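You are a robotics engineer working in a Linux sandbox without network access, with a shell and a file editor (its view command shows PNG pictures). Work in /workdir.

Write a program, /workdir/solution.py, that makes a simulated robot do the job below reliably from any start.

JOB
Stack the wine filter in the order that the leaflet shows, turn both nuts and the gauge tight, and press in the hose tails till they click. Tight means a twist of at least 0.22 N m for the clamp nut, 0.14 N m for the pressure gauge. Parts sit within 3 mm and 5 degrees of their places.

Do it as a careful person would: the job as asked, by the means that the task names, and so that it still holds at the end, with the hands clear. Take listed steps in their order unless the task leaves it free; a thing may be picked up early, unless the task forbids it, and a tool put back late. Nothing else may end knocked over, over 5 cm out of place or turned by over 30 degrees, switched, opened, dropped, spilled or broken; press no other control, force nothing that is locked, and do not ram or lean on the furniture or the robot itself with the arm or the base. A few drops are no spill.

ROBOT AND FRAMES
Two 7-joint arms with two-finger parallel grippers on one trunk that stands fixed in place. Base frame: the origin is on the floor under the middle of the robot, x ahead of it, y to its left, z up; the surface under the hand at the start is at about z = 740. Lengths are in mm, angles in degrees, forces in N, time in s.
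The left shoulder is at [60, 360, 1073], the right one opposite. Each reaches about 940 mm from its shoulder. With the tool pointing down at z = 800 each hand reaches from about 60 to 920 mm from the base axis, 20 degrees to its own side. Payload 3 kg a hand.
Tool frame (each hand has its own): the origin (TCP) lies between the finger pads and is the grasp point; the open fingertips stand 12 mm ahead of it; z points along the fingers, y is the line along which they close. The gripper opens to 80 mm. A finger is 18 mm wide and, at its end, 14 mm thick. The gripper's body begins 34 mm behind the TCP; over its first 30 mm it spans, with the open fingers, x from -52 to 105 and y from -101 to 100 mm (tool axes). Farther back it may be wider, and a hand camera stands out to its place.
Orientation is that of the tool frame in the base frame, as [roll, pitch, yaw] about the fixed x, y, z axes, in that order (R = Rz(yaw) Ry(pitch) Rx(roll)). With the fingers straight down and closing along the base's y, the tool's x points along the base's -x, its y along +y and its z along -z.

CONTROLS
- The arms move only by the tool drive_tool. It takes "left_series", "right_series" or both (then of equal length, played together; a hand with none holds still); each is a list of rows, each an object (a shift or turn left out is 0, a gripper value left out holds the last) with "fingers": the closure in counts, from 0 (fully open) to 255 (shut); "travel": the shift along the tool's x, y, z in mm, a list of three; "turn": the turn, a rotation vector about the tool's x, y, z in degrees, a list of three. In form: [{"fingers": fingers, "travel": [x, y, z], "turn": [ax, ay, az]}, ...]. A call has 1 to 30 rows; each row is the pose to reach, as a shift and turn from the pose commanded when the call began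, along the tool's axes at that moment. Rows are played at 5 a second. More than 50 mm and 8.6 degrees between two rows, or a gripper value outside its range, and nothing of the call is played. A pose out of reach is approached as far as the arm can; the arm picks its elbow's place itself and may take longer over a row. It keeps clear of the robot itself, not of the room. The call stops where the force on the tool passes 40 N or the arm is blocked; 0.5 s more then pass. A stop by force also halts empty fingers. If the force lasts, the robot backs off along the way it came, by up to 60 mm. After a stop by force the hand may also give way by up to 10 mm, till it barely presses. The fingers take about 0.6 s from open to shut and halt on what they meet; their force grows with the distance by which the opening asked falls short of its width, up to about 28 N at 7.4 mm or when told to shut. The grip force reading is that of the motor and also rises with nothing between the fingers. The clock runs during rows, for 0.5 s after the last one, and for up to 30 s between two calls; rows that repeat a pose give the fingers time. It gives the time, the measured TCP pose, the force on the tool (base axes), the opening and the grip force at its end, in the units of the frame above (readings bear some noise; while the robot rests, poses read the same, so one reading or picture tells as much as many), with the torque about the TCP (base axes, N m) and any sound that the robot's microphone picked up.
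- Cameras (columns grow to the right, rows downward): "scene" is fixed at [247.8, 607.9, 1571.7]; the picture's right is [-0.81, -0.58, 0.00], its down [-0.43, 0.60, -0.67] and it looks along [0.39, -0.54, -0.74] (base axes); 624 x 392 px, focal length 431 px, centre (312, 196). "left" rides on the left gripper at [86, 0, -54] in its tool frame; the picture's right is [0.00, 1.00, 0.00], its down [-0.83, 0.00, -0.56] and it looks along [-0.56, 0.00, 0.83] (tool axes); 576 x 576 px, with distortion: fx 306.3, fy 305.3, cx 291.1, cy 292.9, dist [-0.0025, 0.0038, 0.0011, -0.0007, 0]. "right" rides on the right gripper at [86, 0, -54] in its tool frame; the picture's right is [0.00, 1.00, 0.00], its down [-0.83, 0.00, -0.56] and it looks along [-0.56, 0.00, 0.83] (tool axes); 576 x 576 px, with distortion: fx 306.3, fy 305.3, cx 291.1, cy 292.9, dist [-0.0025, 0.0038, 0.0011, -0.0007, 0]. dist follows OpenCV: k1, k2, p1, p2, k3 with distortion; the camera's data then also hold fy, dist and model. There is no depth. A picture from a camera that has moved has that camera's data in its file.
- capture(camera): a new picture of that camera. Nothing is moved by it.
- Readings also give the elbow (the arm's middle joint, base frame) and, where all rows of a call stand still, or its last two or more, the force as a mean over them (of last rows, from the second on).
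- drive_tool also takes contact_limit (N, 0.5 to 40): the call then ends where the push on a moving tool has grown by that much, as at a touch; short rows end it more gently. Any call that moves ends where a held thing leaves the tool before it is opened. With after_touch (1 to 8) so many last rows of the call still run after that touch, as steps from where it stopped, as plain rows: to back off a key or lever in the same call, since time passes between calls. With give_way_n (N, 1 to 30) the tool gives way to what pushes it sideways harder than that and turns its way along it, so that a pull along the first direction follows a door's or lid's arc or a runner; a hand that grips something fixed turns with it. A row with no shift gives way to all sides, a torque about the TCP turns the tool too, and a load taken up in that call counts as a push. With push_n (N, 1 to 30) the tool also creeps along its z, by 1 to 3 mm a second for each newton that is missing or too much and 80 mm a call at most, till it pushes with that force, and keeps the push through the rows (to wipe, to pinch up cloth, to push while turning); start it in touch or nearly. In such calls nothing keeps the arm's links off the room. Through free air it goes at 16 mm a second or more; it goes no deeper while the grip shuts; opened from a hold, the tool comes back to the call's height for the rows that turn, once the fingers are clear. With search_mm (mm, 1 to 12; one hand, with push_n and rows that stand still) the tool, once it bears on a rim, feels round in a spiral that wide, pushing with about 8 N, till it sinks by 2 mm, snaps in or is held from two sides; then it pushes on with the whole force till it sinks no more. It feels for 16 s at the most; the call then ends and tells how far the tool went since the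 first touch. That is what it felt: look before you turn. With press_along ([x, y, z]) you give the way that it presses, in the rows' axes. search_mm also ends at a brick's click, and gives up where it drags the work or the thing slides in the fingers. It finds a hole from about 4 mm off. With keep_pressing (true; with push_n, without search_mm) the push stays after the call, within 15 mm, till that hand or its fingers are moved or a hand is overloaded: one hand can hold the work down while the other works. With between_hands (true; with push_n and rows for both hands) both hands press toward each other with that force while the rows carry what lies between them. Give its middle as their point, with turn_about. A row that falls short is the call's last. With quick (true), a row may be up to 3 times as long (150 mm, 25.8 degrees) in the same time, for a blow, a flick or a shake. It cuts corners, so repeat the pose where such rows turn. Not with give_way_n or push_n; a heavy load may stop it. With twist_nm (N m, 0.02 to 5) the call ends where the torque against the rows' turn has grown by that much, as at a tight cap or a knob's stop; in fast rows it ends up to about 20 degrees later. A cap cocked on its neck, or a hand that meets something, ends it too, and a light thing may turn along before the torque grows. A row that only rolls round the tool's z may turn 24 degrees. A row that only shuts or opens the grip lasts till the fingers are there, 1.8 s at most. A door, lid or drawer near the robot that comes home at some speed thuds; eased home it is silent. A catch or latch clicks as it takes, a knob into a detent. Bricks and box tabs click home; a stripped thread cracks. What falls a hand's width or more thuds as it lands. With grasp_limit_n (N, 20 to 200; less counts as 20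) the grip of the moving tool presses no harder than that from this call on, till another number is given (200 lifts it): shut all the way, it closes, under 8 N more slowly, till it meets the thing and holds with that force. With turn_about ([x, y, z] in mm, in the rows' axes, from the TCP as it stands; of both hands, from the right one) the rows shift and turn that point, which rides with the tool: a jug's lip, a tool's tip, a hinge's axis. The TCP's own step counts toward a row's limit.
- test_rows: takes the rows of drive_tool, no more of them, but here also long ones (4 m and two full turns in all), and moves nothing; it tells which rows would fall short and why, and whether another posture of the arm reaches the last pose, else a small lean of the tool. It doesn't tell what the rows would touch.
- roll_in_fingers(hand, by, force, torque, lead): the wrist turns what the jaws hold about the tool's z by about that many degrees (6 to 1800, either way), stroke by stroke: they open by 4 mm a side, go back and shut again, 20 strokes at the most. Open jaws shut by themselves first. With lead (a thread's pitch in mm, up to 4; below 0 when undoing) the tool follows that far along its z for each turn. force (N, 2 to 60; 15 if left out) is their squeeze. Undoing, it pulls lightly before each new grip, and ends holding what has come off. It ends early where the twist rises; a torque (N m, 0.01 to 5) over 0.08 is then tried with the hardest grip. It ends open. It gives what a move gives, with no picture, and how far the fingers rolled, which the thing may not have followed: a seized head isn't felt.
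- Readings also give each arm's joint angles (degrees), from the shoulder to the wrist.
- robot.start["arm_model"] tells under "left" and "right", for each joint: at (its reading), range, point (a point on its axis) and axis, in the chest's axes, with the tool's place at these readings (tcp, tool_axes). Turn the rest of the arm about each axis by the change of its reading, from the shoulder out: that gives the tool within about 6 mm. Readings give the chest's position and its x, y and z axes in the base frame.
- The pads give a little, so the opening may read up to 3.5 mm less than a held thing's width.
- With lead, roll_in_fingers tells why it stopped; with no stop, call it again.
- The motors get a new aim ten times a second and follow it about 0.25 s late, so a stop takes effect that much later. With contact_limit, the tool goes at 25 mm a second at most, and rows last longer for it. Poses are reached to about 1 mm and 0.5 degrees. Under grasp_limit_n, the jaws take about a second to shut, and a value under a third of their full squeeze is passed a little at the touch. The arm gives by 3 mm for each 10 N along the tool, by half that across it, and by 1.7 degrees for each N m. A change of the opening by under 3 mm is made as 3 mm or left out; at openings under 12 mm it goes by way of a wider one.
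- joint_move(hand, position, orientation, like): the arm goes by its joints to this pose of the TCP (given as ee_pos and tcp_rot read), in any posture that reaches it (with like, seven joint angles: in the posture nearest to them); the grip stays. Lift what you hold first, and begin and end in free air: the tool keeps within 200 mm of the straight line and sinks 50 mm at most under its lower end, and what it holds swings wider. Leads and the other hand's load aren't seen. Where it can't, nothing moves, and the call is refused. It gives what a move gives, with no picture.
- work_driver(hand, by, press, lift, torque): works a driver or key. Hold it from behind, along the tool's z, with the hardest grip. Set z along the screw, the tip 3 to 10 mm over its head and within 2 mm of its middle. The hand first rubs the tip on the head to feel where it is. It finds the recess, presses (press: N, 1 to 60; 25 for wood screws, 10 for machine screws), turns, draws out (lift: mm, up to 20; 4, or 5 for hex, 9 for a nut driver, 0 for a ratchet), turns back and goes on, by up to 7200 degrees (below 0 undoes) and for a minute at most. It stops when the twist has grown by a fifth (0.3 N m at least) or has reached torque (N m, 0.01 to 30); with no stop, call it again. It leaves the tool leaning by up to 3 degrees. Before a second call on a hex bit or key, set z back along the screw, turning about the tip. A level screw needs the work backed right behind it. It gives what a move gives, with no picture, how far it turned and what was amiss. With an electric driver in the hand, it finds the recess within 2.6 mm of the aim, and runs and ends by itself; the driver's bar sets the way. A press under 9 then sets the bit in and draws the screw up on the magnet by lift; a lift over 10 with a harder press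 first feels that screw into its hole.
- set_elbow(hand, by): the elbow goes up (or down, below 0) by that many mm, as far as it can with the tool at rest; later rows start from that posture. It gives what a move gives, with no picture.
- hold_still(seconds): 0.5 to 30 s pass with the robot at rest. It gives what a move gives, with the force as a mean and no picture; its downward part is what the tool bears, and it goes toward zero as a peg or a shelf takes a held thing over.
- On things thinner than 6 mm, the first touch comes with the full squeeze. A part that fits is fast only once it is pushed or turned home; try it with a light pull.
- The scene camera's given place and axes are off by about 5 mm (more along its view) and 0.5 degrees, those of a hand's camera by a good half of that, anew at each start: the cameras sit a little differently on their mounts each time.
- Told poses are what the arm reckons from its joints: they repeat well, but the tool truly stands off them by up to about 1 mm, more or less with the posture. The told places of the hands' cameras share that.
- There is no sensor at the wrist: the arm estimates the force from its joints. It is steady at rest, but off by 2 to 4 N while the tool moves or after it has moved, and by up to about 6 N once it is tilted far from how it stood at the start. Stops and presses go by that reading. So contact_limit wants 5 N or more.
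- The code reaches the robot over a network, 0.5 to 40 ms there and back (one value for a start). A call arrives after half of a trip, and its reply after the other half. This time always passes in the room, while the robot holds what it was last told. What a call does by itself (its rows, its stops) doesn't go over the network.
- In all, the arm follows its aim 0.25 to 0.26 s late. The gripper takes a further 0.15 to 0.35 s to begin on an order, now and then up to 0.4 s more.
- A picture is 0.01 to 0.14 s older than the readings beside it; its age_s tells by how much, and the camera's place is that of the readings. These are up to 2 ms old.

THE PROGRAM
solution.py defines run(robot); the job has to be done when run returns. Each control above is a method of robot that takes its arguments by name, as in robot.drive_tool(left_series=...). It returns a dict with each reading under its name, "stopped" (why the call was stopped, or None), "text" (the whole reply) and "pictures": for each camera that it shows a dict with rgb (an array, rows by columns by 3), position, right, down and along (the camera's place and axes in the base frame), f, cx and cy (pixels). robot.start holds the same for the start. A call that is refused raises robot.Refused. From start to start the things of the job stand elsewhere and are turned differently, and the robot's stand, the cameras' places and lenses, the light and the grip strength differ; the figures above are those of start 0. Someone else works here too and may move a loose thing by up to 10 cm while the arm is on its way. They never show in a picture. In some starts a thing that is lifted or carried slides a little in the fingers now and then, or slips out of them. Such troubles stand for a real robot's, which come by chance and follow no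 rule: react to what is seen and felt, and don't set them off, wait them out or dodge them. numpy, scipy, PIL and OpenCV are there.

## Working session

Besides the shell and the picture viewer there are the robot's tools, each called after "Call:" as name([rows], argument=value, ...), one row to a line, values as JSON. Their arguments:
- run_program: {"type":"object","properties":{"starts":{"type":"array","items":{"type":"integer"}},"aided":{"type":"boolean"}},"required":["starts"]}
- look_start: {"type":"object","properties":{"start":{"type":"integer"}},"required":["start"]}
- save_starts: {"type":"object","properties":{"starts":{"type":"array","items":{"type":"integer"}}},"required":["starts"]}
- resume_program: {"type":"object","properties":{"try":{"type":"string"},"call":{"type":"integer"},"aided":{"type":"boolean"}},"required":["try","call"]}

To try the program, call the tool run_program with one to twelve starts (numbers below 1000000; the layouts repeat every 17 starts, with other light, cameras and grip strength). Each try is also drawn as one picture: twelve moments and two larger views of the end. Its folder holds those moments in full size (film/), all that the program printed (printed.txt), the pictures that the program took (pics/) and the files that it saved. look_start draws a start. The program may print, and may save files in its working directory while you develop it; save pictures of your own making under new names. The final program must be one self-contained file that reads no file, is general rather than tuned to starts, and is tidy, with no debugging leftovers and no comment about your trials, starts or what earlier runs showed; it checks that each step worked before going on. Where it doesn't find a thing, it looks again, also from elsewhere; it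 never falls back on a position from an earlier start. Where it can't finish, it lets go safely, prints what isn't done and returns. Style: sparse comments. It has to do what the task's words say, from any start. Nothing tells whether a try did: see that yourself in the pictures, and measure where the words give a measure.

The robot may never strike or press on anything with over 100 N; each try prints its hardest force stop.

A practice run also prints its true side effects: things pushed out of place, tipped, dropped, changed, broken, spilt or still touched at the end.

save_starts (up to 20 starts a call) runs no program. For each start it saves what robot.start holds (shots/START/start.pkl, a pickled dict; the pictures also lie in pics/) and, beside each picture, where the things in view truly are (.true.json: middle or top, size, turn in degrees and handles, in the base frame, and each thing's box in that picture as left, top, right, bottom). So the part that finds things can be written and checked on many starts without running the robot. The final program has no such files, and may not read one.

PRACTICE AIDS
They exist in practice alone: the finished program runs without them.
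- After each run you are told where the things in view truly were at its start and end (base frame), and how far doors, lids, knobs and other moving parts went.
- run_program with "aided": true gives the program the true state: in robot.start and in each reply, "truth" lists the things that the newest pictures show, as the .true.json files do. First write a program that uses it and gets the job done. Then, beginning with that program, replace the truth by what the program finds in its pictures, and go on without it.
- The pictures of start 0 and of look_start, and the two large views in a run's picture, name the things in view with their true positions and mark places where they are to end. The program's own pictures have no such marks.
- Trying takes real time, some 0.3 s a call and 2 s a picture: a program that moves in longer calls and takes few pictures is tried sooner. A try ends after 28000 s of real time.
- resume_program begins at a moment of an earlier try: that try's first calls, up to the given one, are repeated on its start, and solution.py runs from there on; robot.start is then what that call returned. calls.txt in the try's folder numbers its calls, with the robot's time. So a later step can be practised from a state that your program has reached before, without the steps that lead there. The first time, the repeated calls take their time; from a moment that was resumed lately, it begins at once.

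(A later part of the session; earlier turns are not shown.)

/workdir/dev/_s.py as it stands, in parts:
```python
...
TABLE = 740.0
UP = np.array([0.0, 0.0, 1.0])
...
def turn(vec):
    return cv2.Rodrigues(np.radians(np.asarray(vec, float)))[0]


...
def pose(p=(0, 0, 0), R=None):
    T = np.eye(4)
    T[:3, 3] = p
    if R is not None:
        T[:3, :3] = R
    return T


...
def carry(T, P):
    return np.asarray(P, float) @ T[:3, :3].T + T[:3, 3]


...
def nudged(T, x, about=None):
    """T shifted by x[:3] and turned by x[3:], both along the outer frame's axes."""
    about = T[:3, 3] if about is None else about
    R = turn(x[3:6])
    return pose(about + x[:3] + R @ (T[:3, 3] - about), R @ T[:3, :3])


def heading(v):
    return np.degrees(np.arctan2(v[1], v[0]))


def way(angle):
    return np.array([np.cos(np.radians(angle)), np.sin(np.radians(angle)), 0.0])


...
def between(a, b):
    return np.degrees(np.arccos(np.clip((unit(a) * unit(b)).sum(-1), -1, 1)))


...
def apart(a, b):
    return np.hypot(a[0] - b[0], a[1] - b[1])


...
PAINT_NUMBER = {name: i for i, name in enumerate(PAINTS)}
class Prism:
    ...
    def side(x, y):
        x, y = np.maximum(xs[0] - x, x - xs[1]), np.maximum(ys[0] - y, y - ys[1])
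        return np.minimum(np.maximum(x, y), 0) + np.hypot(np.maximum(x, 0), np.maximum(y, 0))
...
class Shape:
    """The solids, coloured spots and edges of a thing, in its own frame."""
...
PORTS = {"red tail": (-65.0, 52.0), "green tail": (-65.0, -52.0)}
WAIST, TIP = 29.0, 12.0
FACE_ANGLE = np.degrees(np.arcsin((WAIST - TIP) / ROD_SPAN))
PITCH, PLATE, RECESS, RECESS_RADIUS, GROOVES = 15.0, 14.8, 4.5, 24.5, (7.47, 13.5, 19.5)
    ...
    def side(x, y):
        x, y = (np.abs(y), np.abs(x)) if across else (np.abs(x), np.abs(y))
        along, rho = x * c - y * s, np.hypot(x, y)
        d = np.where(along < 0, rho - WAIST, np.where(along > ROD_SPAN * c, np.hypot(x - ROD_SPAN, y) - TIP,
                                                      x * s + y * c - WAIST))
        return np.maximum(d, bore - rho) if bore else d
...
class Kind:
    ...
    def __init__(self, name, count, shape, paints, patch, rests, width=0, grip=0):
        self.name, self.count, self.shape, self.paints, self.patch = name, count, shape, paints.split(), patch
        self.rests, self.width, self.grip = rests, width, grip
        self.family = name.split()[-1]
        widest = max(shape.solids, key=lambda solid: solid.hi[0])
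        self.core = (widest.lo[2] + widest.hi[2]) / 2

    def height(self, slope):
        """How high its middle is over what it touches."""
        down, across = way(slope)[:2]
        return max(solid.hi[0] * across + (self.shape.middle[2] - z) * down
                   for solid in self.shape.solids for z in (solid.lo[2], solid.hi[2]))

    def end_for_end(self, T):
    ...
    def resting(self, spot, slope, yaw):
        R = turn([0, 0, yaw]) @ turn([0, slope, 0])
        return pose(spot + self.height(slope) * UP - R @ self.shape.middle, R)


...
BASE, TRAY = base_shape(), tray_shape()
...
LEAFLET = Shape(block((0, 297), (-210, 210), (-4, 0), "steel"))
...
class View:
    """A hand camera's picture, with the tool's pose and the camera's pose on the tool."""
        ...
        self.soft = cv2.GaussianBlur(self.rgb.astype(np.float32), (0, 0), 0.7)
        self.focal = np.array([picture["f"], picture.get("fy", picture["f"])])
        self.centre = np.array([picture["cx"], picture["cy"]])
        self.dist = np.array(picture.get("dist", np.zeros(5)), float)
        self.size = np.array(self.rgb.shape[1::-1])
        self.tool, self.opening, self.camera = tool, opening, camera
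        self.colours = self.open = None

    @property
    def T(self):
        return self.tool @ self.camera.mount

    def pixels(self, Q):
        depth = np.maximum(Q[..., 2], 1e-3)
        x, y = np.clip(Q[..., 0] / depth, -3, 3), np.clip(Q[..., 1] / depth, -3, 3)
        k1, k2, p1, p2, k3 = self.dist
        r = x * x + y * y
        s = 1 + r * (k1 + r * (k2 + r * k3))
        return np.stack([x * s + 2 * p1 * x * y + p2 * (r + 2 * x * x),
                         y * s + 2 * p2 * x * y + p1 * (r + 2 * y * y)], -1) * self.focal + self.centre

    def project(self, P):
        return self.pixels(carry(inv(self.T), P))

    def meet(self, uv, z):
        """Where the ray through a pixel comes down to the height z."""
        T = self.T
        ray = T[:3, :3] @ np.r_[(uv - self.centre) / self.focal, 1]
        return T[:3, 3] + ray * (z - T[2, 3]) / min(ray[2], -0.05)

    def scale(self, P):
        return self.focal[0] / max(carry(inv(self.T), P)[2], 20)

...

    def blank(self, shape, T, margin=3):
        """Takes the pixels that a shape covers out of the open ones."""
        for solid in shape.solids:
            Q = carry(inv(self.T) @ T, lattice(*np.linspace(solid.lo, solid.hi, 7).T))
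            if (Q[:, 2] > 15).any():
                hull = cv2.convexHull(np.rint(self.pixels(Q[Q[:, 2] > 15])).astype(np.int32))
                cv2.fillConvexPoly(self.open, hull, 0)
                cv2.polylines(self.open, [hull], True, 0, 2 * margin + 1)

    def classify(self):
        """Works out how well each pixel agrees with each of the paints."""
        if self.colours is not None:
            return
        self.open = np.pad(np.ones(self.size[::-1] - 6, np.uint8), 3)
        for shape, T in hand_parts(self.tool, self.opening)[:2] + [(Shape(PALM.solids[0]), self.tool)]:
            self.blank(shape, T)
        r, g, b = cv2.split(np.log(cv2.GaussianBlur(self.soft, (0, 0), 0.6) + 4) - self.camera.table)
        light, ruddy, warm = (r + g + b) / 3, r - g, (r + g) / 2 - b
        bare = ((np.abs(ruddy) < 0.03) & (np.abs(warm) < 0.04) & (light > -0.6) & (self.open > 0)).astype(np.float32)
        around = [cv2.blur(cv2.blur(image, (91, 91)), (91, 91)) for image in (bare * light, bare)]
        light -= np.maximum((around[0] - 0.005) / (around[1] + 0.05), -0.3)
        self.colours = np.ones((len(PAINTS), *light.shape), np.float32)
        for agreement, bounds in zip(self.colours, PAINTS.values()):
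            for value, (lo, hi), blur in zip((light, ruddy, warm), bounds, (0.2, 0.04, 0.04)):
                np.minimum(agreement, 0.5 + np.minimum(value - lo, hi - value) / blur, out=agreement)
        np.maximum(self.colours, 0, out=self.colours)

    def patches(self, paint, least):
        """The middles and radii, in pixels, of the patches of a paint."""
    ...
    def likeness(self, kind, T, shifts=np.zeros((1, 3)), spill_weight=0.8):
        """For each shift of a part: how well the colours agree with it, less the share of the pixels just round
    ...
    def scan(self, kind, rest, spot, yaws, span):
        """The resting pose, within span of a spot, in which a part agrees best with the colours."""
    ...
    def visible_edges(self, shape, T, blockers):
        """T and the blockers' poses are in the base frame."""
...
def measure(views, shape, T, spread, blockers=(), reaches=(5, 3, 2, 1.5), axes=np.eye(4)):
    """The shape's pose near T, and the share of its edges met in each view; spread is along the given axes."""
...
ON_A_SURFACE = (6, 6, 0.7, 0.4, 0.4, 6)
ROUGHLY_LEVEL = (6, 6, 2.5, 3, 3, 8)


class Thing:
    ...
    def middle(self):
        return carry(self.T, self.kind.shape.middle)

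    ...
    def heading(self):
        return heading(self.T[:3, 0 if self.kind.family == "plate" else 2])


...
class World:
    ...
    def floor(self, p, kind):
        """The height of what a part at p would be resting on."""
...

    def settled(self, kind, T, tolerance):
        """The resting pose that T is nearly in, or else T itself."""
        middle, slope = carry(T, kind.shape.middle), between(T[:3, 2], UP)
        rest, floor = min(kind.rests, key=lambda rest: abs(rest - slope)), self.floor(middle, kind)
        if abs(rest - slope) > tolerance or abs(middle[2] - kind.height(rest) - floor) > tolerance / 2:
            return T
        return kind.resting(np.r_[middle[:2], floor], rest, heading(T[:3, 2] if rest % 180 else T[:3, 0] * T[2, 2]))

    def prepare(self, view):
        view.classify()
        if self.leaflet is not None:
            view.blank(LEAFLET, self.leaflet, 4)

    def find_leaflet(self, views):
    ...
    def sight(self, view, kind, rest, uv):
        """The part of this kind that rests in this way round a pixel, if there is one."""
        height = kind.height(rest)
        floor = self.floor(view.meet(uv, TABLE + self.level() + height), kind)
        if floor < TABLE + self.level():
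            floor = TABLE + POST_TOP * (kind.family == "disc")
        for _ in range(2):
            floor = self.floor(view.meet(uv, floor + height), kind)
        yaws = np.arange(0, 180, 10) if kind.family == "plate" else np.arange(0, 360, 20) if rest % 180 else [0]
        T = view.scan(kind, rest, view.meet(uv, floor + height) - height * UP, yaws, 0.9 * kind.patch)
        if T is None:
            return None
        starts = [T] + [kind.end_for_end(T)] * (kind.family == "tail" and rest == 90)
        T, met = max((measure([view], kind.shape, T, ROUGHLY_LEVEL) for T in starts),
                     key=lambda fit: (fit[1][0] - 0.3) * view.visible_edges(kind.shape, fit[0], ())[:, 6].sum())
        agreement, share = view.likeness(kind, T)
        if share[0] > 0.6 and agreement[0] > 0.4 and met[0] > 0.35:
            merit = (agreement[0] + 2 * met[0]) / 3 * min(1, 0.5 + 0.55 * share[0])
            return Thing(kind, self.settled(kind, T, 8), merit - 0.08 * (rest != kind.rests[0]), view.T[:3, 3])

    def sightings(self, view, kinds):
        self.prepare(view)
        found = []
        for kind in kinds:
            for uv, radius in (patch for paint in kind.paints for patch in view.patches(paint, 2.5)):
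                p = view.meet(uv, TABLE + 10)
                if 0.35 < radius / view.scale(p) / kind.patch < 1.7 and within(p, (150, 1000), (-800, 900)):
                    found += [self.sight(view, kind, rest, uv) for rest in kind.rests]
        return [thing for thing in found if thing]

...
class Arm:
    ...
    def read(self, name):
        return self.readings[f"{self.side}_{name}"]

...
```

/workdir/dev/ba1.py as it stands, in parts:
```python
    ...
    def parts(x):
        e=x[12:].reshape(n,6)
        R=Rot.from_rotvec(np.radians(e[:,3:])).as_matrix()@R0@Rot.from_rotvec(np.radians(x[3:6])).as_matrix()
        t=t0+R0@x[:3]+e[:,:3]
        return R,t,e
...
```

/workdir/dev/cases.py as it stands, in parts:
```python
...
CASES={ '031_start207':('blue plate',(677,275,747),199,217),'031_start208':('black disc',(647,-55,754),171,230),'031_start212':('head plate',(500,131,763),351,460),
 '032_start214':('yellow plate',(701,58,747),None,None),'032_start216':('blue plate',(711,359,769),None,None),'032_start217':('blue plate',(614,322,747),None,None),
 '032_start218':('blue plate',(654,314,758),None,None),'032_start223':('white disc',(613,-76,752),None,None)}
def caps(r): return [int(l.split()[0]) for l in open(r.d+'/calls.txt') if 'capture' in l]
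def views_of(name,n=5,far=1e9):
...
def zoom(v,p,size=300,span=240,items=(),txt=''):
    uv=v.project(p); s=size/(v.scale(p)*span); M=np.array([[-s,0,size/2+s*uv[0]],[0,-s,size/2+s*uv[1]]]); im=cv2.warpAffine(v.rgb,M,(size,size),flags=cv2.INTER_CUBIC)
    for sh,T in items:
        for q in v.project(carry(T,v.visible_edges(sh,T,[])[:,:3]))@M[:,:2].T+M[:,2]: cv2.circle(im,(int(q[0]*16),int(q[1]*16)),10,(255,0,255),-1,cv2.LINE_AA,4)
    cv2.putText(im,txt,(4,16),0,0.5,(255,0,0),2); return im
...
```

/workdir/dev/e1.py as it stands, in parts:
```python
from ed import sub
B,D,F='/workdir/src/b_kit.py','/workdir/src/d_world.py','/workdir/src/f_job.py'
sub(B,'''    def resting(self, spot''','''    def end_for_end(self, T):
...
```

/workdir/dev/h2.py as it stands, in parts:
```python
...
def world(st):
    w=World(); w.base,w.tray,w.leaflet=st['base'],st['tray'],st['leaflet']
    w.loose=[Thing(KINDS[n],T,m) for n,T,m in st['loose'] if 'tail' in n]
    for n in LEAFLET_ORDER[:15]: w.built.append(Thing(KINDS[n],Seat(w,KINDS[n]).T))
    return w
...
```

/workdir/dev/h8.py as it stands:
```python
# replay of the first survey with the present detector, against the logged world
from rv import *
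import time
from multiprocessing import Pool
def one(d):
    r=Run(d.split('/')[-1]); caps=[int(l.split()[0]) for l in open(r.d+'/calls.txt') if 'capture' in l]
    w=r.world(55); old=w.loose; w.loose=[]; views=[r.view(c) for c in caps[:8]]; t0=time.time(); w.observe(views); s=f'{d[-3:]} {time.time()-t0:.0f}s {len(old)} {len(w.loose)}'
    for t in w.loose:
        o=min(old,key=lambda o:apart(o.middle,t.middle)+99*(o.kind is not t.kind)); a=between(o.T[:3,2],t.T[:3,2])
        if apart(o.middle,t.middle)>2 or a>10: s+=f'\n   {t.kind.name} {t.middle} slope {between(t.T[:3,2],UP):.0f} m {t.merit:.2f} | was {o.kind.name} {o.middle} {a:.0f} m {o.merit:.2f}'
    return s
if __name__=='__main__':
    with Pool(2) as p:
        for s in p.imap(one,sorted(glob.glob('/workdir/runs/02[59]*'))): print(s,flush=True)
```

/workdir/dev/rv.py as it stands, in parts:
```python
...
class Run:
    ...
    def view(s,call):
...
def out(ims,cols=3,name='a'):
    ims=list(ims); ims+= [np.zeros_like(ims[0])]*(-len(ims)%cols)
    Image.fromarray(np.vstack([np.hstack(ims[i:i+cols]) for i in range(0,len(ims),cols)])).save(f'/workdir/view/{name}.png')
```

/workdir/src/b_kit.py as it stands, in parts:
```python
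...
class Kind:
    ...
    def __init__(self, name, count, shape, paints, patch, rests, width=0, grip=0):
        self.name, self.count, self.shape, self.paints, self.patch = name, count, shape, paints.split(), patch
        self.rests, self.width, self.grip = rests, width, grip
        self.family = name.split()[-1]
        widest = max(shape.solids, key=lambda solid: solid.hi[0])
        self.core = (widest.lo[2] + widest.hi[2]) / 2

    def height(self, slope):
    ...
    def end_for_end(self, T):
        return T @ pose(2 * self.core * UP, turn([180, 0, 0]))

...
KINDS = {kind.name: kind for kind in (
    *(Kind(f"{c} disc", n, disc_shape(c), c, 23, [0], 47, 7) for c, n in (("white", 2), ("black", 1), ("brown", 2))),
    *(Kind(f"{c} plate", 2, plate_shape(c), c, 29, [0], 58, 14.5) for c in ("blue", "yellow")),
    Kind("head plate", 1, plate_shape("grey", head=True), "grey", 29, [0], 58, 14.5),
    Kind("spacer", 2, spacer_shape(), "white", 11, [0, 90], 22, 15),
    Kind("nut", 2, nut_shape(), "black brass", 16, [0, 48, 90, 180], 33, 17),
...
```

```bash
cd /workdir; python - <<'E'
from dev.ed import sub
sub('/workdir/src/b_kit.py','''        widest = max(shape.solids, key=lambda solid: solid.hi[0])
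        self.core = (widest.lo[2] + widest.hi[2]) / 2
''','''        widest = [solid for solid in shape.solids if solid.hi[0] == shape.hi[0]]
        self.core = (widest[0].lo[2] + widest[-1].hi[2]) / 2
''')
E
cd dev; cat > t5.py <<'E'
from cases import *
import time
def stats(r,calls,down=None):
    for c in calls:
        try: v=r.view(c)
        except Exception as e: continue
        w=r.world(c); ks=[KINDS[k] for k in ('blue plate','yellow plate','head plate')]
        for t in w.sightings(v,ks):
            if t.merit<0.48 or apart(t.middle,w.base[:3,3])<60: continue
            T=t.T; res=[]
            for S in (T,t.kind.end_for_end(T)):
                F,met=measure([v],t.kind.shape,S,ROUGHLY_LEVEL); n=v.visible_edges(t.kind.shape,F,())[:,6].sum(); res+=[met[0],n,(met[0]-0.3)*n]
            isdown=down is not None and apart(t.middle,down)<15
            print('DOWN' if isdown else 'up  ',c,t.kind.name[:4],f'scale {v.scale(t.middle):.2f} merit {t.merit:.2f}',np.round(res,2),'FLIP' if res[5]>res[2] else '', round(res[3]-res[0],2))
r=Run('031_start207'); stats(r,[c for c in caps(r) if 195<c<222],(677,275))
r=Run('032_start219'); stats(r,[c for c in caps(r) if 300<c<318],(453,265))
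for n in ('032_start214','032_start217','031_start208'):
    r=Run(n); stats(r,[c for c in caps(r) if c<110][::2])
E
python t5.py | awk '{print}' | cut -c1-130 | head -130
```

```text
DOWN 201 blue scale 0.99 merit 0.66 [  0.53 239.    54.45   0.97 112.6   75.07] FLIP 0.44
up   201 head scale 0.85 merit 0.72 [  0.69 166.8   65.37   0.63  94.2   30.76]  -0.07
DOWN 204 blue scale 0.84 merit 0.66 [  0.53 239.6   54.86   0.97 113.6   75.98] FLIP 0.44
up   207 head scale 1.65 merit 0.71 [  0.77 125.2   58.82   0.75  69.4   30.94]  -0.02
DOWN 210 blue scale 0.85 merit 0.61 [  0.51 240.8   50.83   0.91 115.6   70.9 ] FLIP 0.4
up   210 yell scale 0.52 merit 0.69 [  0.63 225.4   75.31   0.91 116.6   70.57]  0.27
DOWN 214 blue scale 1.55 merit 0.62 [  0.47 231.2   40.07   0.9   99.6   59.56] FLIP 0.42
up   302 blue scale 0.71 merit 0.75 [  0.67 240.8   88.56   0.95 115.6   75.12]  0.28
DOWN 302 yell scale 1.00 merit 0.58 [  0.47 233.    40.5    0.91 114.6   69.42] FLIP 0.43
up   302 yell scale 0.64 merit 0.66 [  0.73 207.2   89.16   0.91  93.    56.59]  0.18
up   302 head scale 1.16 merit 0.87 [  0.86 159.4   88.72   0.88  91.8   53.58]  0.03
up   306 head scale 0.96 merit 0.68 [  0.61 192.8   59.36   0.58 115.6   32.79]  -0.02
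up   306 head scale 0.96 merit 0.68 [  0.61 192.8   59.32   0.58 115.6   32.85]  -0.02
up   309 blue scale 0.95 merit 0.74 [  0.66 185.    67.36   0.98  75.    50.64]  0.31
up   314 blue scale 0.97 merit 0.56 [  0.37 239.8   17.95   0.47 115.6   20.19] FLIP 0.1
up   7 yell scale 0.83 merit 0.95 [  0.97 200.2  134.08   0.97  81.    53.9 ]  -0.0
up   12 blue scale 0.82 merit 0.77 [  0.74 238.4  105.11   0.88 111.6   64.92]  0.14
up   12 blue scale 0.62 merit 0.68 [  0.58 204.    57.26   0.97  85.8   57.24]  0.39
up   12 yell scale 0.76 merit 0.95 [  0.97 237.8  158.66   0.96 113.8   74.95]  -0.01
up   12 yell scale 0.63 merit 0.91 [  0.9  240.8  145.27   0.95 115.6   75.13]  0.05
up   12 head scale 0.89 merit 0.82 [  0.76 149.2   68.99   0.75  76.    33.83]  -0.02
up   16 blue scale 0.82 merit 0.81 [  0.77 233.6  109.43   0.96 103.6   68.39]  0.19
up   21 blue scale 0.90 merit 0.70 [  0.62 180.2   58.19   0.96  72.4   47.87]  0.34
up   21 blue scale 0.53 merit 0.54 [  0.46 227.8   35.63   0.7  115.6   46.42] FLIP 0.25
up   21 yell scale 0.70 merit 0.76 [  0.71 233.8   96.08   0.89 115.6   68.68]  0.18
up   21 yell scale 0.61 merit 0.64 [  0.57 190.2   50.91   0.89  83.4   49.54]  0.33
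up   27 yell scale 0.96 merit 0.80 [  0.75 202.2   91.44   0.95  87.8   56.96]  0.2
up   33 head scale 0.80 merit 0.74 [  0.72 188.8   79.34   0.75 120.6   54.33]  0.03
up   46 head scale 1.33 merit 0.76 [  0.69 158.8   61.75   0.79  85.6   42.03]  0.1
up   80 yell scale 0.89 merit 0.94 [  0.94 240.8  153.85   0.96 115.6   75.9 ]  0.02
up   101 blue scale 0.98 merit 0.84 [  0.83 238.4  127.54   0.89 110.6   65.31]  0.06
up   101 blue scale 0.72 merit 0.76 [  0.67 240.8   89.15   0.95 115.6   74.94]  0.28
up   101 yell scale 0.85 merit 0.93 [  0.97 223.3  149.72   0.97 107.2   71.53]  -0.0
up   108 blue scale 0.63 merit 0.58 [  0.49 228.4   42.86   0.75 116.6   52.61] FLIP 0.26
up   108 yell scale 0.92 merit 0.61 [  0.87 233.8  133.03   0.94 115.6   73.5 ]  0.07
up   12 blue scale 0.71 merit 0.77 [  0.7  240.8   96.13   0.89 115.6   67.95]  0.19
up   12 blue scale 0.69 merit 0.71 [  0.66 197.6   71.03   0.95  78.8   51.58]  0.3
up   12 yell scale 0.72 merit 0.92 [  0.96 240.8  158.04   0.92 115.6   71.91]  -0.03
up   12 head scale 0.76 merit 0.77 [  0.72 192.8   81.45   0.63 115.6   37.72]  -0.1
up   16 blue scale 1.03 merit 0.85 [  0.84 199.6  107.76   0.92  75.8   47.37]  0.09
up   21 blue scale 0.78 merit 0.67 [  0.61 233.8   72.3    0.91 115.6   70.43]  0.3
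up   21 yell scale 0.89 merit 0.89 [  0.87 240.2  136.74   0.95 115.6   75.07]  0.08
up   21 head scale 1.88 merit 0.69 [  0.73 134.2   57.23   0.85  63.8   34.78]  0.12
up   27 head scale 1.05 merit 0.67 [  0.6  188.8   57.57   0.57 123.6   33.91]  -0.03
up   35 head scale 0.78 merit 0.79 [  0.79 188.8   91.92   0.74 119.6   52.27]  -0.05
up   42 yell scale 1.14 merit 0.95 [  0.95 240.2  156.67   0.93 114.6   72.74]  -0.02
up   42 head scale 1.18 merit 0.79 [  0.74 191.6   85.19   0.72 113.6   47.57]  -0.03
up   48 blue scale 0.86 merit 0.90 [  0.87 240.2  136.19   0.95 114.6   74.58]  0.08
up   48 blue scale 0.80 merit 0.84 [  0.79 240.8  117.99   0.95 115.6   75.56]  0.16
up   48 yell scale 0.94 merit 0.91 [  0.94 240.2  154.03   0.93 114.6   71.96]  -0.01
up   48 head scale 1.43 merit 0.70 [  0.77 102.4   48.17   0.86  75.    42.36]  0.09
up   48 head scale 1.43 merit 0.70 [  0.78 102.4   48.72   0.86  75.    42.14]  0.09
up   58 head scale 1.36 merit 0.81 [  0.8  157.2   78.27   0.81  84.    42.98]  0.01
up   67 blue scale 0.88 merit 0.89 [  0.85 233.8  129.5    0.96 111.4   73.14]  0.1
up   67 blue scale 0.77 merit 0.78 [  0.7  207.6   83.49   0.97  84.2   56.16]  0.26
up   67 yell scale 0.99 merit 0.54 [  0.36 240.2   14.48   0.32 114.6    2.33]  -0.04
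up   79 blue scale 0.97 merit 0.81 [  0.79 205.    99.99   0.95  82.6   53.36]  0.16
up   79 blue scale 0.84 merit 0.68 [  0.73 183.7   78.38   0.96  73.    47.91]  0.23
up   87 blue scale 3.11 merit 0.71 [  0.76 172.9   79.72   0.75  64.6   29.15]  -0.01
up   87 blue scale 2.29 merit 0.87 [  0.87 230.6  131.37   0.82  98.6   51.3 ]  -0.05
up   98 blue scale 1.06 merit 0.87 [  0.88 236.   137.31   0.95 107.6   70.28]  0.07
up   98 blue scale 0.96 merit 0.83 [  0.81 236.6  121.26   0.91 108.6   66.65]  0.1
up   98 yell scale 1.16 merit 0.92 [  0.95 202.   131.12   0.86  84.    46.93]  -0.09
up   98 yell scale 0.94 merit 0.77 [  0.93 240.2  150.5    0.86 114.6   63.8 ]  -0.07
up   12 blue scale 0.79 merit 0.86 [  0.87 231.8  131.78   0.97 100.6   67.82]  0.11
up   12 blue scale 0.67 merit 0.73 [  0.72 193.6   80.98   0.98  75.4   50.99]  0.26
up   12 yell scale 0.62 merit 0.93 [  0.94 240.8  153.48   0.96 115.6   75.93]  0.02
up   12 head scale 0.89 merit 0.76 [ 0.91 92.8  56.47  0.91 78.   47.59]  0.0
up   16 blue scale 0.98 merit 0.91 [  0.93 222.6  139.59   0.88  98.6   57.33]  -0.05
up   16 yell scale 0.82 merit 0.95 [  0.98 240.8  162.82   0.97 115.6   77.87]  -0.0
up   16 yell scale 0.77 merit 0.92 [  0.94 233.   149.36   0.84 102.6   55.55]  -0.1
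up   21 blue scale 0.61 merit 0.66 [  0.55 226.4   55.71   0.86 114.2   63.69] FLIP 0.31
up   21 blue scale 0.61 merit 0.54 [  0.55 226.4   56.43   0.86 114.2   64.08] FLIP 0.31
up   21 yell scale 0.65 merit 0.67 [  0.64 231.4   77.99   0.86 116.6   65.19]  0.22
up   21 yell scale 0.65 merit 0.66 [  0.64 231.4   78.11   0.86 116.6   65.22]  0.22
up   21 yell scale 0.46 merit 0.54 [  0.49 187.    35.03   0.76  90.4   41.84] FLIP 0.28
up   33 head scale 0.64 merit 0.76 [  0.72 190.4   79.51   0.75 119.6   53.84]  0.03
up   40 yell scale 1.01 merit 0.94 [  0.97 195.2  130.22   0.96  77.4   51.28]  -0.0
up   46 blue scale 0.78 merit 0.74 [  0.65 238.8   82.61   0.92 115.6   72.17]  0.28
up   46 yell scale 0.88 merit 0.92 [  0.96 207.   136.89   0.95  87.    56.82]  -0.01
up   55 blue scale 0.64 merit 0.63 [  0.52 198.8   44.73   0.84  94.6   51.01] FLIP 0.31
up   55 yell scale 0.63 merit 0.68 [  0.59 186.4   54.87   0.84  89.8   48.29]  0.24
up   64 blue scale 0.77 merit 0.74 [  0.63 212.6   70.07   0.96  97.    64.44]  0.33
up   80 blue scale 0.84 merit 0.68 [  0.6  189.4   56.1    0.97  76.8   51.4 ]  0.37
up   88 blue scale 2.23 merit 0.88 [  0.88 230.6  134.82   0.87  98.6   56.15]  -0.02
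up   109 head scale 0.88 merit 0.75 [  0.71 187.8   76.92   0.78 123.6   59.24]  0.07
```

```bash
cd /workdir; python - <<'E'
from dev.ed import sub
B,D,E_,F=[f'/workdir/src/{n}.py' for n in ('b_kit','d_world','e_arm','f_job')]
sub(B,'''        down, across = way(slope)[:2]
        return max(''','''        down, across = way(slope)[:2]
        if self.family == "plate" and slope == ON_EDGE:
            return WAIST
        return max(''')
sub(B,'''        R = turn([0, 0, yaw]) @ turn([0, slope, 0])
        return pose(spot''','''        spin = 90 - FACE_ANGLE if self.family == "plate" and slope == ON_EDGE else 0
        R = turn([0, 0, yaw]) @ turn([0, slope, 0]) @ turn([0, 0, spin])
        return pose(spot''')
sub(B,'''WAIST, TIP = 29.0, 12.0
''','''WAIST, TIP, ON_EDGE = 29.0, 12.0, 90
''')
sub(D,'''        yaws = np.arange(0, 180, 10) if kind.family == "plate" else np.arange(0, 360, 20) if rest % 180 else [0]
''','''        plate = kind.family == "plate"
        yaws = np.arange(0, 360, 10 if plate else 20) if rest % 180 else np.arange(0, 180, 10) if plate else [0]
''')
sub(D,'''        starts = [T] + [kind.end_for_end(T)] * (kind.family == "tail" and rest == 90)
''','''        # A plate's face is told from its back by the grooves, which only show from near by.
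        two_ways = rest == 90 and kind.family in ("tail", "plate") or plate and view.scale(T[:3, 3]) > 1.05
        starts = [T, kind.end_for_end(T)] if two_ways else [T]
''')
sub(D,'''for rest in kind.rests]
        return [thing''','''for rest in kind.rests + [ON_EDGE] * (kind.family == "plate")]
        return [thing''')
sub(D,'''    def settled(self, kind, T, tolerance):''','''    def settled(self, kind, T, tolerance=np.inf):''')
sub(D,'''    @property
    def points(self):
        """Whether it has a way along the table, as a plate has, or a round part on its side."""
        return self.kind.family == "plate" or self.kind.family != "disc" and 20 < between(self.T[:3, 2], UP) < 160
''','''    @property
    def slope(self):
        return between(self.T[:3, 2], UP)

    @property
    def points(self):
        """Whether it has a way along the table, as a plate has, or a round part on its side."""
        return self.kind.family == "plate" or self.kind.family != "disc" and 20 < self.slope < 160
''')
E
cd dev; cat > t6.py <<'E'
from cases import *
import time
for name in CASES:
    r,K,p,vs=views_of(name,8)
    for c,v in vs:
        w=r.world(c); t0=time.time(); s=[t for t in w.sightings(v,[K]) if apart(t.middle,p)<40]
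        print(name[-3:],c,f'sc {v.scale(p):.2f}',[(t.middle.round().tolist(),round(t.slope),round(float(t.merit),2)) for t in s])
E
python t6.py | cut -c1-200; python h8.py | tail -20 | cut -c1-200
```

```text
207 201 sc 0.99 [([677.0, 275.0, 747.0], 0, 0.66)]
207 207 sc 1.10 [([662.0, 286.0, 747.0], 180, 0.54)]
207 210 sc 0.85 [([677.0, 274.0, 747.0], 0, 0.61)]
207 214 sc 1.54 [([677.0, 275.0, 747.0], 179, 0.89)]
207 216 sc 2.21 [([677.0, 277.0, 747.0], 178, 0.54)]
208 173 sc 0.99 [([647.0, -55.0, 742.0], 0, 0.52)]
208 179 sc 1.50 []
208 186 sc 1.12 []
212 353 sc 1.01 []
212 359 sc 1.59 [([496.0, 127.0, 741.0], 178, 0.51)]
212 376 sc 0.82 []
212 379 sc 0.83 []
212 389 sc 0.95 []
212 395 sc 1.02 []
212 413 sc 0.64 []
212 435 sc 0.70 [([511.0, 137.0, 753.0], 0, 0.52), ([500.0, 128.0, 769.0], 89, 0.44)]
214 548 sc 0.97 [([701.0, 58.0, 747.0], 0, 0.92)]
214 542 sc 1.00 [([702.0, 58.0, 747.0], 0, 0.75), ([704.0, 61.0, 747.0], 0, 0.48)]
214 539 sc 1.34 [([701.0, 58.0, 747.0], 0, 0.9)]
214 408 sc 2.23 []
214 406 sc 1.60 []
214 400 sc 1.06 []
214 389 sc 1.32 []
214 387 sc 0.96 []
216 415 sc 0.82 [([707.0, 350.0, 768.0], 87, 0.49)]
216 411 sc 0.78 [([711.0, 359.0, 770.0], 90, 0.6)]
216 409 sc 0.67 [([711.0, 358.0, 769.0], 90, 0.74)]
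216 394 sc 0.81 [([711.0, 359.0, 768.0], 90, 0.72), ([711.0, 359.0, 768.0], 90, 0.72), ([711.0, 359.0, 768.0], 90, 0.72)]
216 385 sc 0.56 [([710.0, 359.0, 770.0], 89, 0.78)]
216 293 sc 0.92 []
217 372 sc 0.96 [([614.0, 323.0, 747.0], 0, 0.84)]
217 366 sc 1.00 []
217 321 sc 0.95 [([615.0, 323.0, 747.0], 0, 0.84)]
217 294 sc 2.14 []
217 292 sc 1.51 [([610.0, 309.0, 750.0], 177, 0.72)]
217 231 sc 0.98 [([609.0, 309.0, 752.0], 1, 0.69)]
217 221 sc 2.36 []
217 219 sc 1.61 [([613.0, 352.0, 747.0], 0, 0.89)]
218 282 sc 0.98 []
218 215 sc 1.60 []
218 204 sc 1.32 []
218 107 sc 1.08 []
218 104 sc 1.34 []
218 101 sc 0.96 [([654.0, 314.0, 747.0], 0, 0.52)]
218 86 sc 1.64 []
218 49 sc 1.08 []
223 225 sc 0.97 [([614.0, -73.0, 742.0], 0, 0.58)]
223 158 sc 0.90 []
223 144 sc 0.81 []
223 129 sc 0.95 []
223 85 sc 2.09 []
223 83 sc 1.48 []
223 72 sc 0.95 [([614.0, -75.0, 742.0], 0, 0.53)]
223 38 sc 0.90 []
156 20s 17 17
158 26s 17 17
162 18s 17 17
166 16s 17 17
155 25s 17 17
159 16s 17 17
160 18s 17 17
161 19s 17 17
164 18s 17 17
165 21s 17 17
   green tail [ 755.95 -110.71  750.8 ] slope 90 m 0.78 | was green tail [ 751.08 -119.2   750.8 ] 180 m 0.72
167 25s 17 17
168 24s 17 17
```

```bash
cd /workdir/dev; cat > t7.py <<'E'
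from cases import *
ims=[]
for name,cs in (('032_start217',(231,292,294)),('031_start212',(353,359,395)),('031_start208',(173,179)),('032_start218',(101,282)),('032_start223',(225,72))):
    r=Run(name); K=KINDS[CASES[name][0]]; p=np.array(CASES[name][1],float)
    for c in cs:
        v=r.view(c); ims.append(zoom(v,p,330,220,txt=f'{name[-3:]} {c}'))
out(ims,4)
E
python t7.py; grep -E "^\[(29[0-9]|30[0-9])\|" ../runs/032_start217*/log.txt | grep -v '     \. ' | cut -c1-170 | head
```

```text
[294|441]   sized blue plate [608.04 308.26 757.41] slope 20.62 [0.87 0.84]
[294|441]   laid [608.04 308.26 757.41] [0.87 0.84]
[298|447] SETBACK the fingers missed the blue plate
[303|452]   base [612.97 101.06 740.04]r[ 0.03 -0.02 -0.11] moved [-0.15  0.57 -0.1 ] [0.74] 180.70
[303|452]   placed blue plate [ 0.23 -0.04 75.87] [ 0.69 -0.4   0.08] [0. 0. 0. 0.] 0.00 through 0.93 [0.]
[303|452]   absent brown disc 0.00 through 0.11 [0.]
[306|457]   base [613.04 100.73 740.07]r[ 0.06 -0.04 -0.12] moved [ 0.07 -0.32  0.03] [0.81] 183.20
[306|457]   placed blue plate [-0.18 -0.16 75.34] [ 0.27  0.21 -0.01] [0. 0. 0. 0.] 0.00 through 0.56 [0.]
[306|457]   absent brown disc 0.00 through 0.12 [0.]
```

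View /workdir/view/a.png

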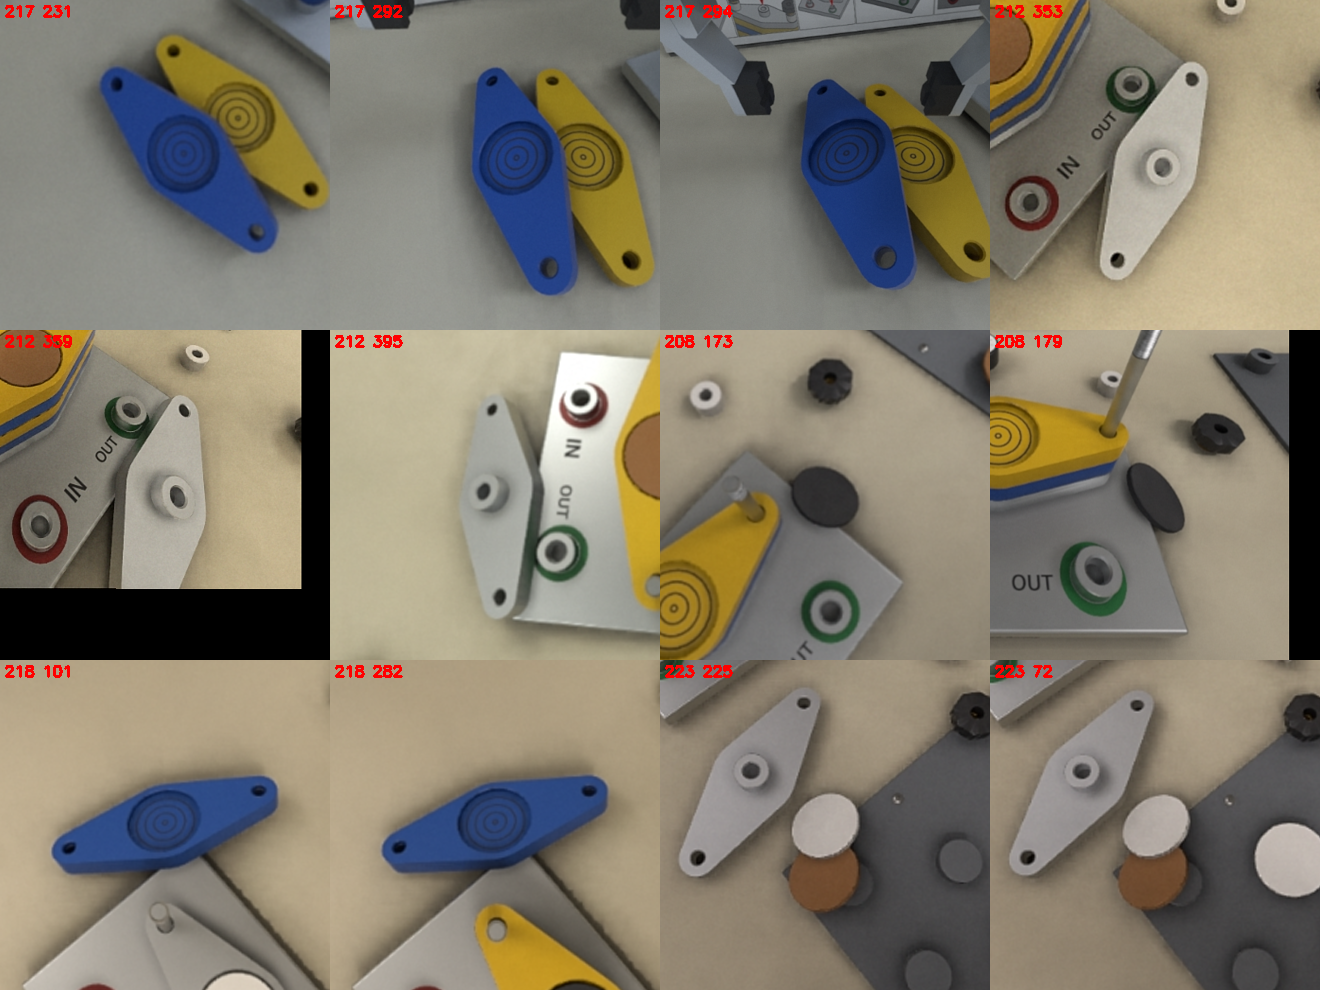

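```bash
cd /workdir; python - <<'E'
from dev.ed import sub
B,D,E_,F=[f'/workdir/src/{n}.py' for n in ('b_kit','d_world','e_arm','f_job')]
s=open(D).read()
a=s.index("        # A plate's face is told"); b=s.index("    def sightings(")
s=s[:a]+'''        T, met = self.lay_on(view, kind, rest, T)
        agreement, share = view.likeness(kind, T)
        if share[0] > 0.6 and agreement[0] > 0.4 and met > 0.35:
            merit = (agreement[0] + 2 * met) / 3 * min(1, 0.5 + 0.55 * share[0])
            return Thing(kind, self.settled(kind, T, 8), merit - 0.08 * (rest != kind.rests[0]), view.T[:3, 3])

    @staticmethod
    def lay_on(view, kind, rest, T):
        """Fits the edges of a part at T, or of one that has much the same outline: end for end, or propped up on a
        neighbour. A plate's face is told from its back by the grooves, which only show from near by."""
        def fit(start, spread, handicap=0.0):
            found, met = measure([view], kind.shape, start, spread)
            return found, met[0] - handicap

        middle, plate = carry(T, kind.shape.middle), kind.family == "plate"
        fits = [fit(T, ROUGHLY_LEVEL)]
        if rest == 90 and kind.family in ("tail", "plate") or plate and view.scale(middle) > 1.05:
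            fits.append(fit(kind.end_for_end(T), ROUGHLY_LEVEL))
        if kind.flat and rest == 0 and fits[0][1] < 0.65 and view.scale(middle) > 0.8:
            rise = 12 * (view.T[:3, 3] - middle) / (view.T[2, 3] - middle[2])
            tips = [25 * T[:3, :3] @ (way(angle) * (1, 0.4 if plate else 1, 1)) for angle in range(0, 360, 60)]
            fits += [fit(nudged(T, np.r_[rise, tip], middle), PROPPED, 0.12) for tip in tips]
        return max(fits, key=lambda fit: (fit[1] - 0.3) * view.visible_edges(kind.shape, fit[0], ())[:, 6].sum())

'''+s[b:]
s=s.replace("ROUGHLY_LEVEL = (6, 6, 2.5, 3, 3, 8)\n","ROUGHLY_LEVEL = (6, 6, 2.5, 3, 3, 8)\nPROPPED = (5, 5, 3, 8, 8, 8)\n")
open(D,'w').write(s)
sub(B,'''        self.family = name.split()[-1]
''','''        self.family = name.split()[-1]
        self.flat = self.family in ("disc", "plate")
''')
E
cd dev; python t6.py | cut -c1-200; python h8.py | tail -20 | cut -c1-200
```

```text
207 201 sc 0.99 [([677.0, 275.0, 747.0], 0, 0.66)]
207 207 sc 1.10 [([662.0, 286.0, 747.0], 180, 0.54)]
207 210 sc 0.85 [([677.0, 274.0, 747.0], 0, 0.61)]
207 214 sc 1.54 [([677.0, 275.0, 747.0], 179, 0.89)]
207 216 sc 2.21 [([677.0, 277.0, 747.0], 178, 0.54)]
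208 173 sc 0.99 [([647.0, -53.0, 755.0], 27, 0.66)]
208 179 sc 1.50 [([648.0, -56.0, 751.0], 31, 0.81)]
208 186 sc 1.12 []
212 353 sc 1.01 []
212 359 sc 1.59 [([500.0, 133.0, 764.0], 20, 0.61)]
212 376 sc 0.82 []
212 379 sc 0.83 []
212 389 sc 0.95 []
212 395 sc 1.02 []
212 413 sc 0.64 []
212 435 sc 0.70 [([511.0, 137.0, 753.0], 0, 0.52), ([500.0, 128.0, 769.0], 89, 0.44)]
214 548 sc 0.97 [([701.0, 58.0, 747.0], 0, 0.92)]
214 542 sc 1.00 [([702.0, 58.0, 747.0], 0, 0.75), ([704.0, 61.0, 747.0], 0, 0.48)]
214 539 sc 1.34 [([701.0, 58.0, 747.0], 0, 0.9)]
214 408 sc 2.23 []
214 406 sc 1.60 []
214 400 sc 1.06 []
214 389 sc 1.32 []
214 387 sc 0.96 []
216 415 sc 0.82 [([707.0, 350.0, 768.0], 87, 0.49)]
216 411 sc 0.78 [([711.0, 359.0, 770.0], 90, 0.6)]
216 409 sc 0.67 [([711.0, 358.0, 769.0], 90, 0.74)]
216 394 sc 0.81 [([711.0, 359.0, 768.0], 90, 0.72), ([711.0, 359.0, 768.0], 90, 0.72), ([711.0, 359.0, 768.0], 90, 0.72)]
216 385 sc 0.56 [([710.0, 359.0, 770.0], 89, 0.78)]
216 293 sc 0.92 []
217 372 sc 0.96 [([614.0, 323.0, 747.0], 0, 0.84)]
217 366 sc 1.00 []
217 321 sc 0.95 [([615.0, 323.0, 747.0], 0, 0.84)]
217 294 sc 2.14 []
217 292 sc 1.51 [([608.0, 308.0, 757.0], 21, 0.8)]
217 231 sc 0.98 [([608.0, 308.0, 757.0], 18, 0.7)]
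217 221 sc 2.36 []
217 219 sc 1.61 [([613.0, 352.0, 747.0], 0, 0.89)]
218 282 sc 0.98 [([655.0, 314.0, 758.0], 22, 0.81)]
218 215 sc 1.60 [([654.0, 314.0, 758.0], 22, 0.82)]
218 204 sc 1.32 [([654.0, 314.0, 757.0], 22, 0.84)]
218 107 sc 1.08 []
218 104 sc 1.34 []
218 101 sc 0.96 [([654.0, 314.0, 758.0], 22, 0.81)]
218 86 sc 1.64 []
218 49 sc 1.08 []
223 225 sc 0.97 [([613.0, -76.0, 752.0], 27, 0.71)]
223 158 sc 0.90 []
223 144 sc 0.81 []
223 129 sc 0.95 []
223 85 sc 2.09 []
223 83 sc 1.48 [([613.0, -79.0, 755.0], 23, 0.59)]
223 72 sc 0.95 [([613.0, -76.0, 752.0], 28, 0.72)]
223 38 sc 0.90 []
156 19s 17 17
158 27s 17 17
162 24s 17 17
166 20s 17 17
155 29s 17 17
159 18s 17 17
160 20s 17 17
161 22s 17 17
164 20s 17 17
165 22s 17 17
   green tail [ 755.95 -110.71  750.8 ] slope 90 m 0.78 | was green tail [ 751.08 -119.2   750.8 ] 180 m 0.72
167 25s 17 17
168 24s 17 17
```

```bash
cd /workdir; python - <<'E'
from dev.ed import sub
B,D,E_,F=[f'/workdir/src/{n}.py' for n in ('b_kit','d_world','e_arm','f_job')]
sub(D,''' for rest in kind.rests + [ON_EDGE] * (kind.family == "plate")]
''',''' for rest in kind.rests]
                    if kind.family == "plate" and not (found[-1] and found[-1].merit > 0.65):
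                        found.append(self.sight(view, kind, ON_EDGE, uv))
''')
E
cd dev; cat > t8.py <<'E'
from cases import *
r=Run('031_start212'); K=KINDS['head plate']; p=np.array([500,131,763.]); ims=[]
for c in (353,376,379,389,395):
    v=r.view(c); w=r.world(c); w.prepare(v)
    g=v.colours[PAINT_NUMBER['grey']]*v.open
    v2=View(dict(rgb=np.dstack([(g*255).astype(np.uint8)]*3),f=v.focal[0],fy=v.focal[1],cx=v.centre[0],cy=v.centre[1]),v.tool,v.opening,v.camera)
    ims+=[zoom(v,p,260,260),zoom(v2,p,260,260)]
    for uv,rad in v.patches('grey',2.5):
        q=v.meet(uv,TABLE+10)
        if apart(q,p)<70:
            fl=w.floor(v.meet(uv,TABLE+20),K); T=v.scan(K,0,v.meet(uv,fl+12)-12*UP,np.arange(0,180,10),26)
            res=None
            if T is not None:
                T2,met=w.lay_on(v,K,0,T); res=(T[:3,3].round(),round(heading(T[:3,0])),v.likeness(K,T)[0].round(2),T2[:3,3].round(),round(met,2),v.likeness(K,T2)[0].round(2))
            print(c,q.round(),round(float(rad/v.scale(q)/29),2),res)
out(ims,4)
E
python t8.py | cut -c1-220
```

```text
353 [544. 107. 750.] 1.69 (array([536.,  97., 757.]), 160, array([0.44]), array([533.,  94., 770.]), np.float64(0.19), array([0.37]))
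376 [540. 128. 750.] 1.74 (array([537.,  89., 757.]), 160, array([0.52]), array([537.,  88., 758.]), np.float64(0.3), array([0.51]))
379 [542. 108. 750.] 1.83 (array([503., 124., 757.]), 110, array([0.63]), array([498., 132., 769.]), np.float64(0.3), array([0.72]))
389 [524. 111. 750.] 1.38 (array([511., 118., 757.]), 110, array([0.52]), array([511., 120., 757.]), np.float64(0.14), array([0.48]))
395 [536. 107. 750.] 1.72 (array([512., 118., 757.]), 110, array([0.54]), array([512., 117., 773.]), np.float64(0.22), array([0.64]))
```

View /workdir/view/a.png

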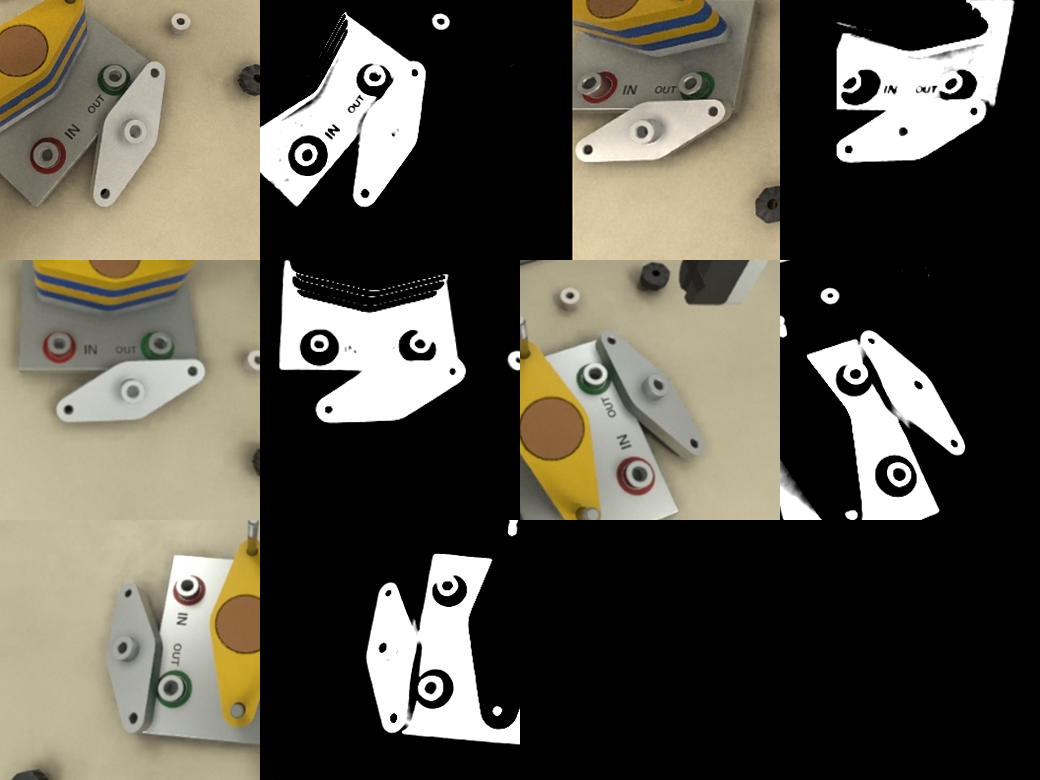

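```bash
cd /workdir; python - <<'E'
from dev.ed import sub
B,C,D,E_,F=[f'/workdir/src/{n}.py' for n in ('b_kit','c_see','d_world','e_arm','f_job')]
sub(C,'''    def blank(self, shape, T, margin=3):
        """Takes the pixels that a shape covers out of the open ones."""
        for solid in shape.solids:''','''    def paint_over(self, layer, value, shape, T, margin=3):
        """Sets a layer's pixels that a shape covers."""
        for solid in shape.solids:''')
sub(C,'''                cv2.fillConvexPoly(self.open, hull, 0)
                cv2.polylines(self.open, [hull], True, 0, 2 * margin + 1)''','''                cv2.fillConvexPoly(layer, hull, value)
                cv2.polylines(layer, [hull], True, value, 2 * margin + 1)''')
sub(C,'''            self.blank(shape, T)''','''            self.paint_over(self.open, 0, shape, T)''')
sub(D,'''        view.classify()
        if self.leaflet is not None:
            view.blank(LEAFLET, self.leaflet, 4)
''','''        """Keeps the leaflet's drawings and the grey deck from being taken for parts."""
        view.classify()
        if self.leaflet is not None:
            view.paint_over(view.open, 0, LEAFLET, self.leaflet, 4)
        view.paint_over(view.colours[PAINT_NUMBER["grey"]], 0.5, Shape(BASE.solids[0]), self.base, 1)
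''')
E
grep -n "blank\|prepare" src/*.py; cd dev; python t8.py | cut -c1-220
```

```text
src/d_world.py:78:    def prepare(self, view):
src/d_world.py:176:        self.prepare(view)
src/f_job.py:172:            self.world.prepare(view)
353 [495. 147. 750.] 0.83 (array([501., 128., 740.]), 107, array([0.69]), array([504., 131., 751.]), np.float64(0.69), array([0.68]))
376 [494. 164. 750.] 0.77 (array([500., 141., 740.]), 106, array([0.68]), array([503., 138., 740.]), np.float64(0.46), array([0.66]))
379 [493. 156. 750.] 0.78 (array([501., 130., 740.]), 106, array([0.64]), array([502., 129., 746.]), np.float64(0.72), array([0.65]))
389 [493. 138. 750.] 0.76 (array([494., 128., 740.]), 107, array([0.65]), array([504., 131., 750.]), np.float64(0.54), array([0.74]))
395 [494. 132. 750.] 0.8 (array([497., 131., 740.]), 106, array([0.64]), array([505., 131., 750.]), np.float64(0.61), array([0.75]))
```

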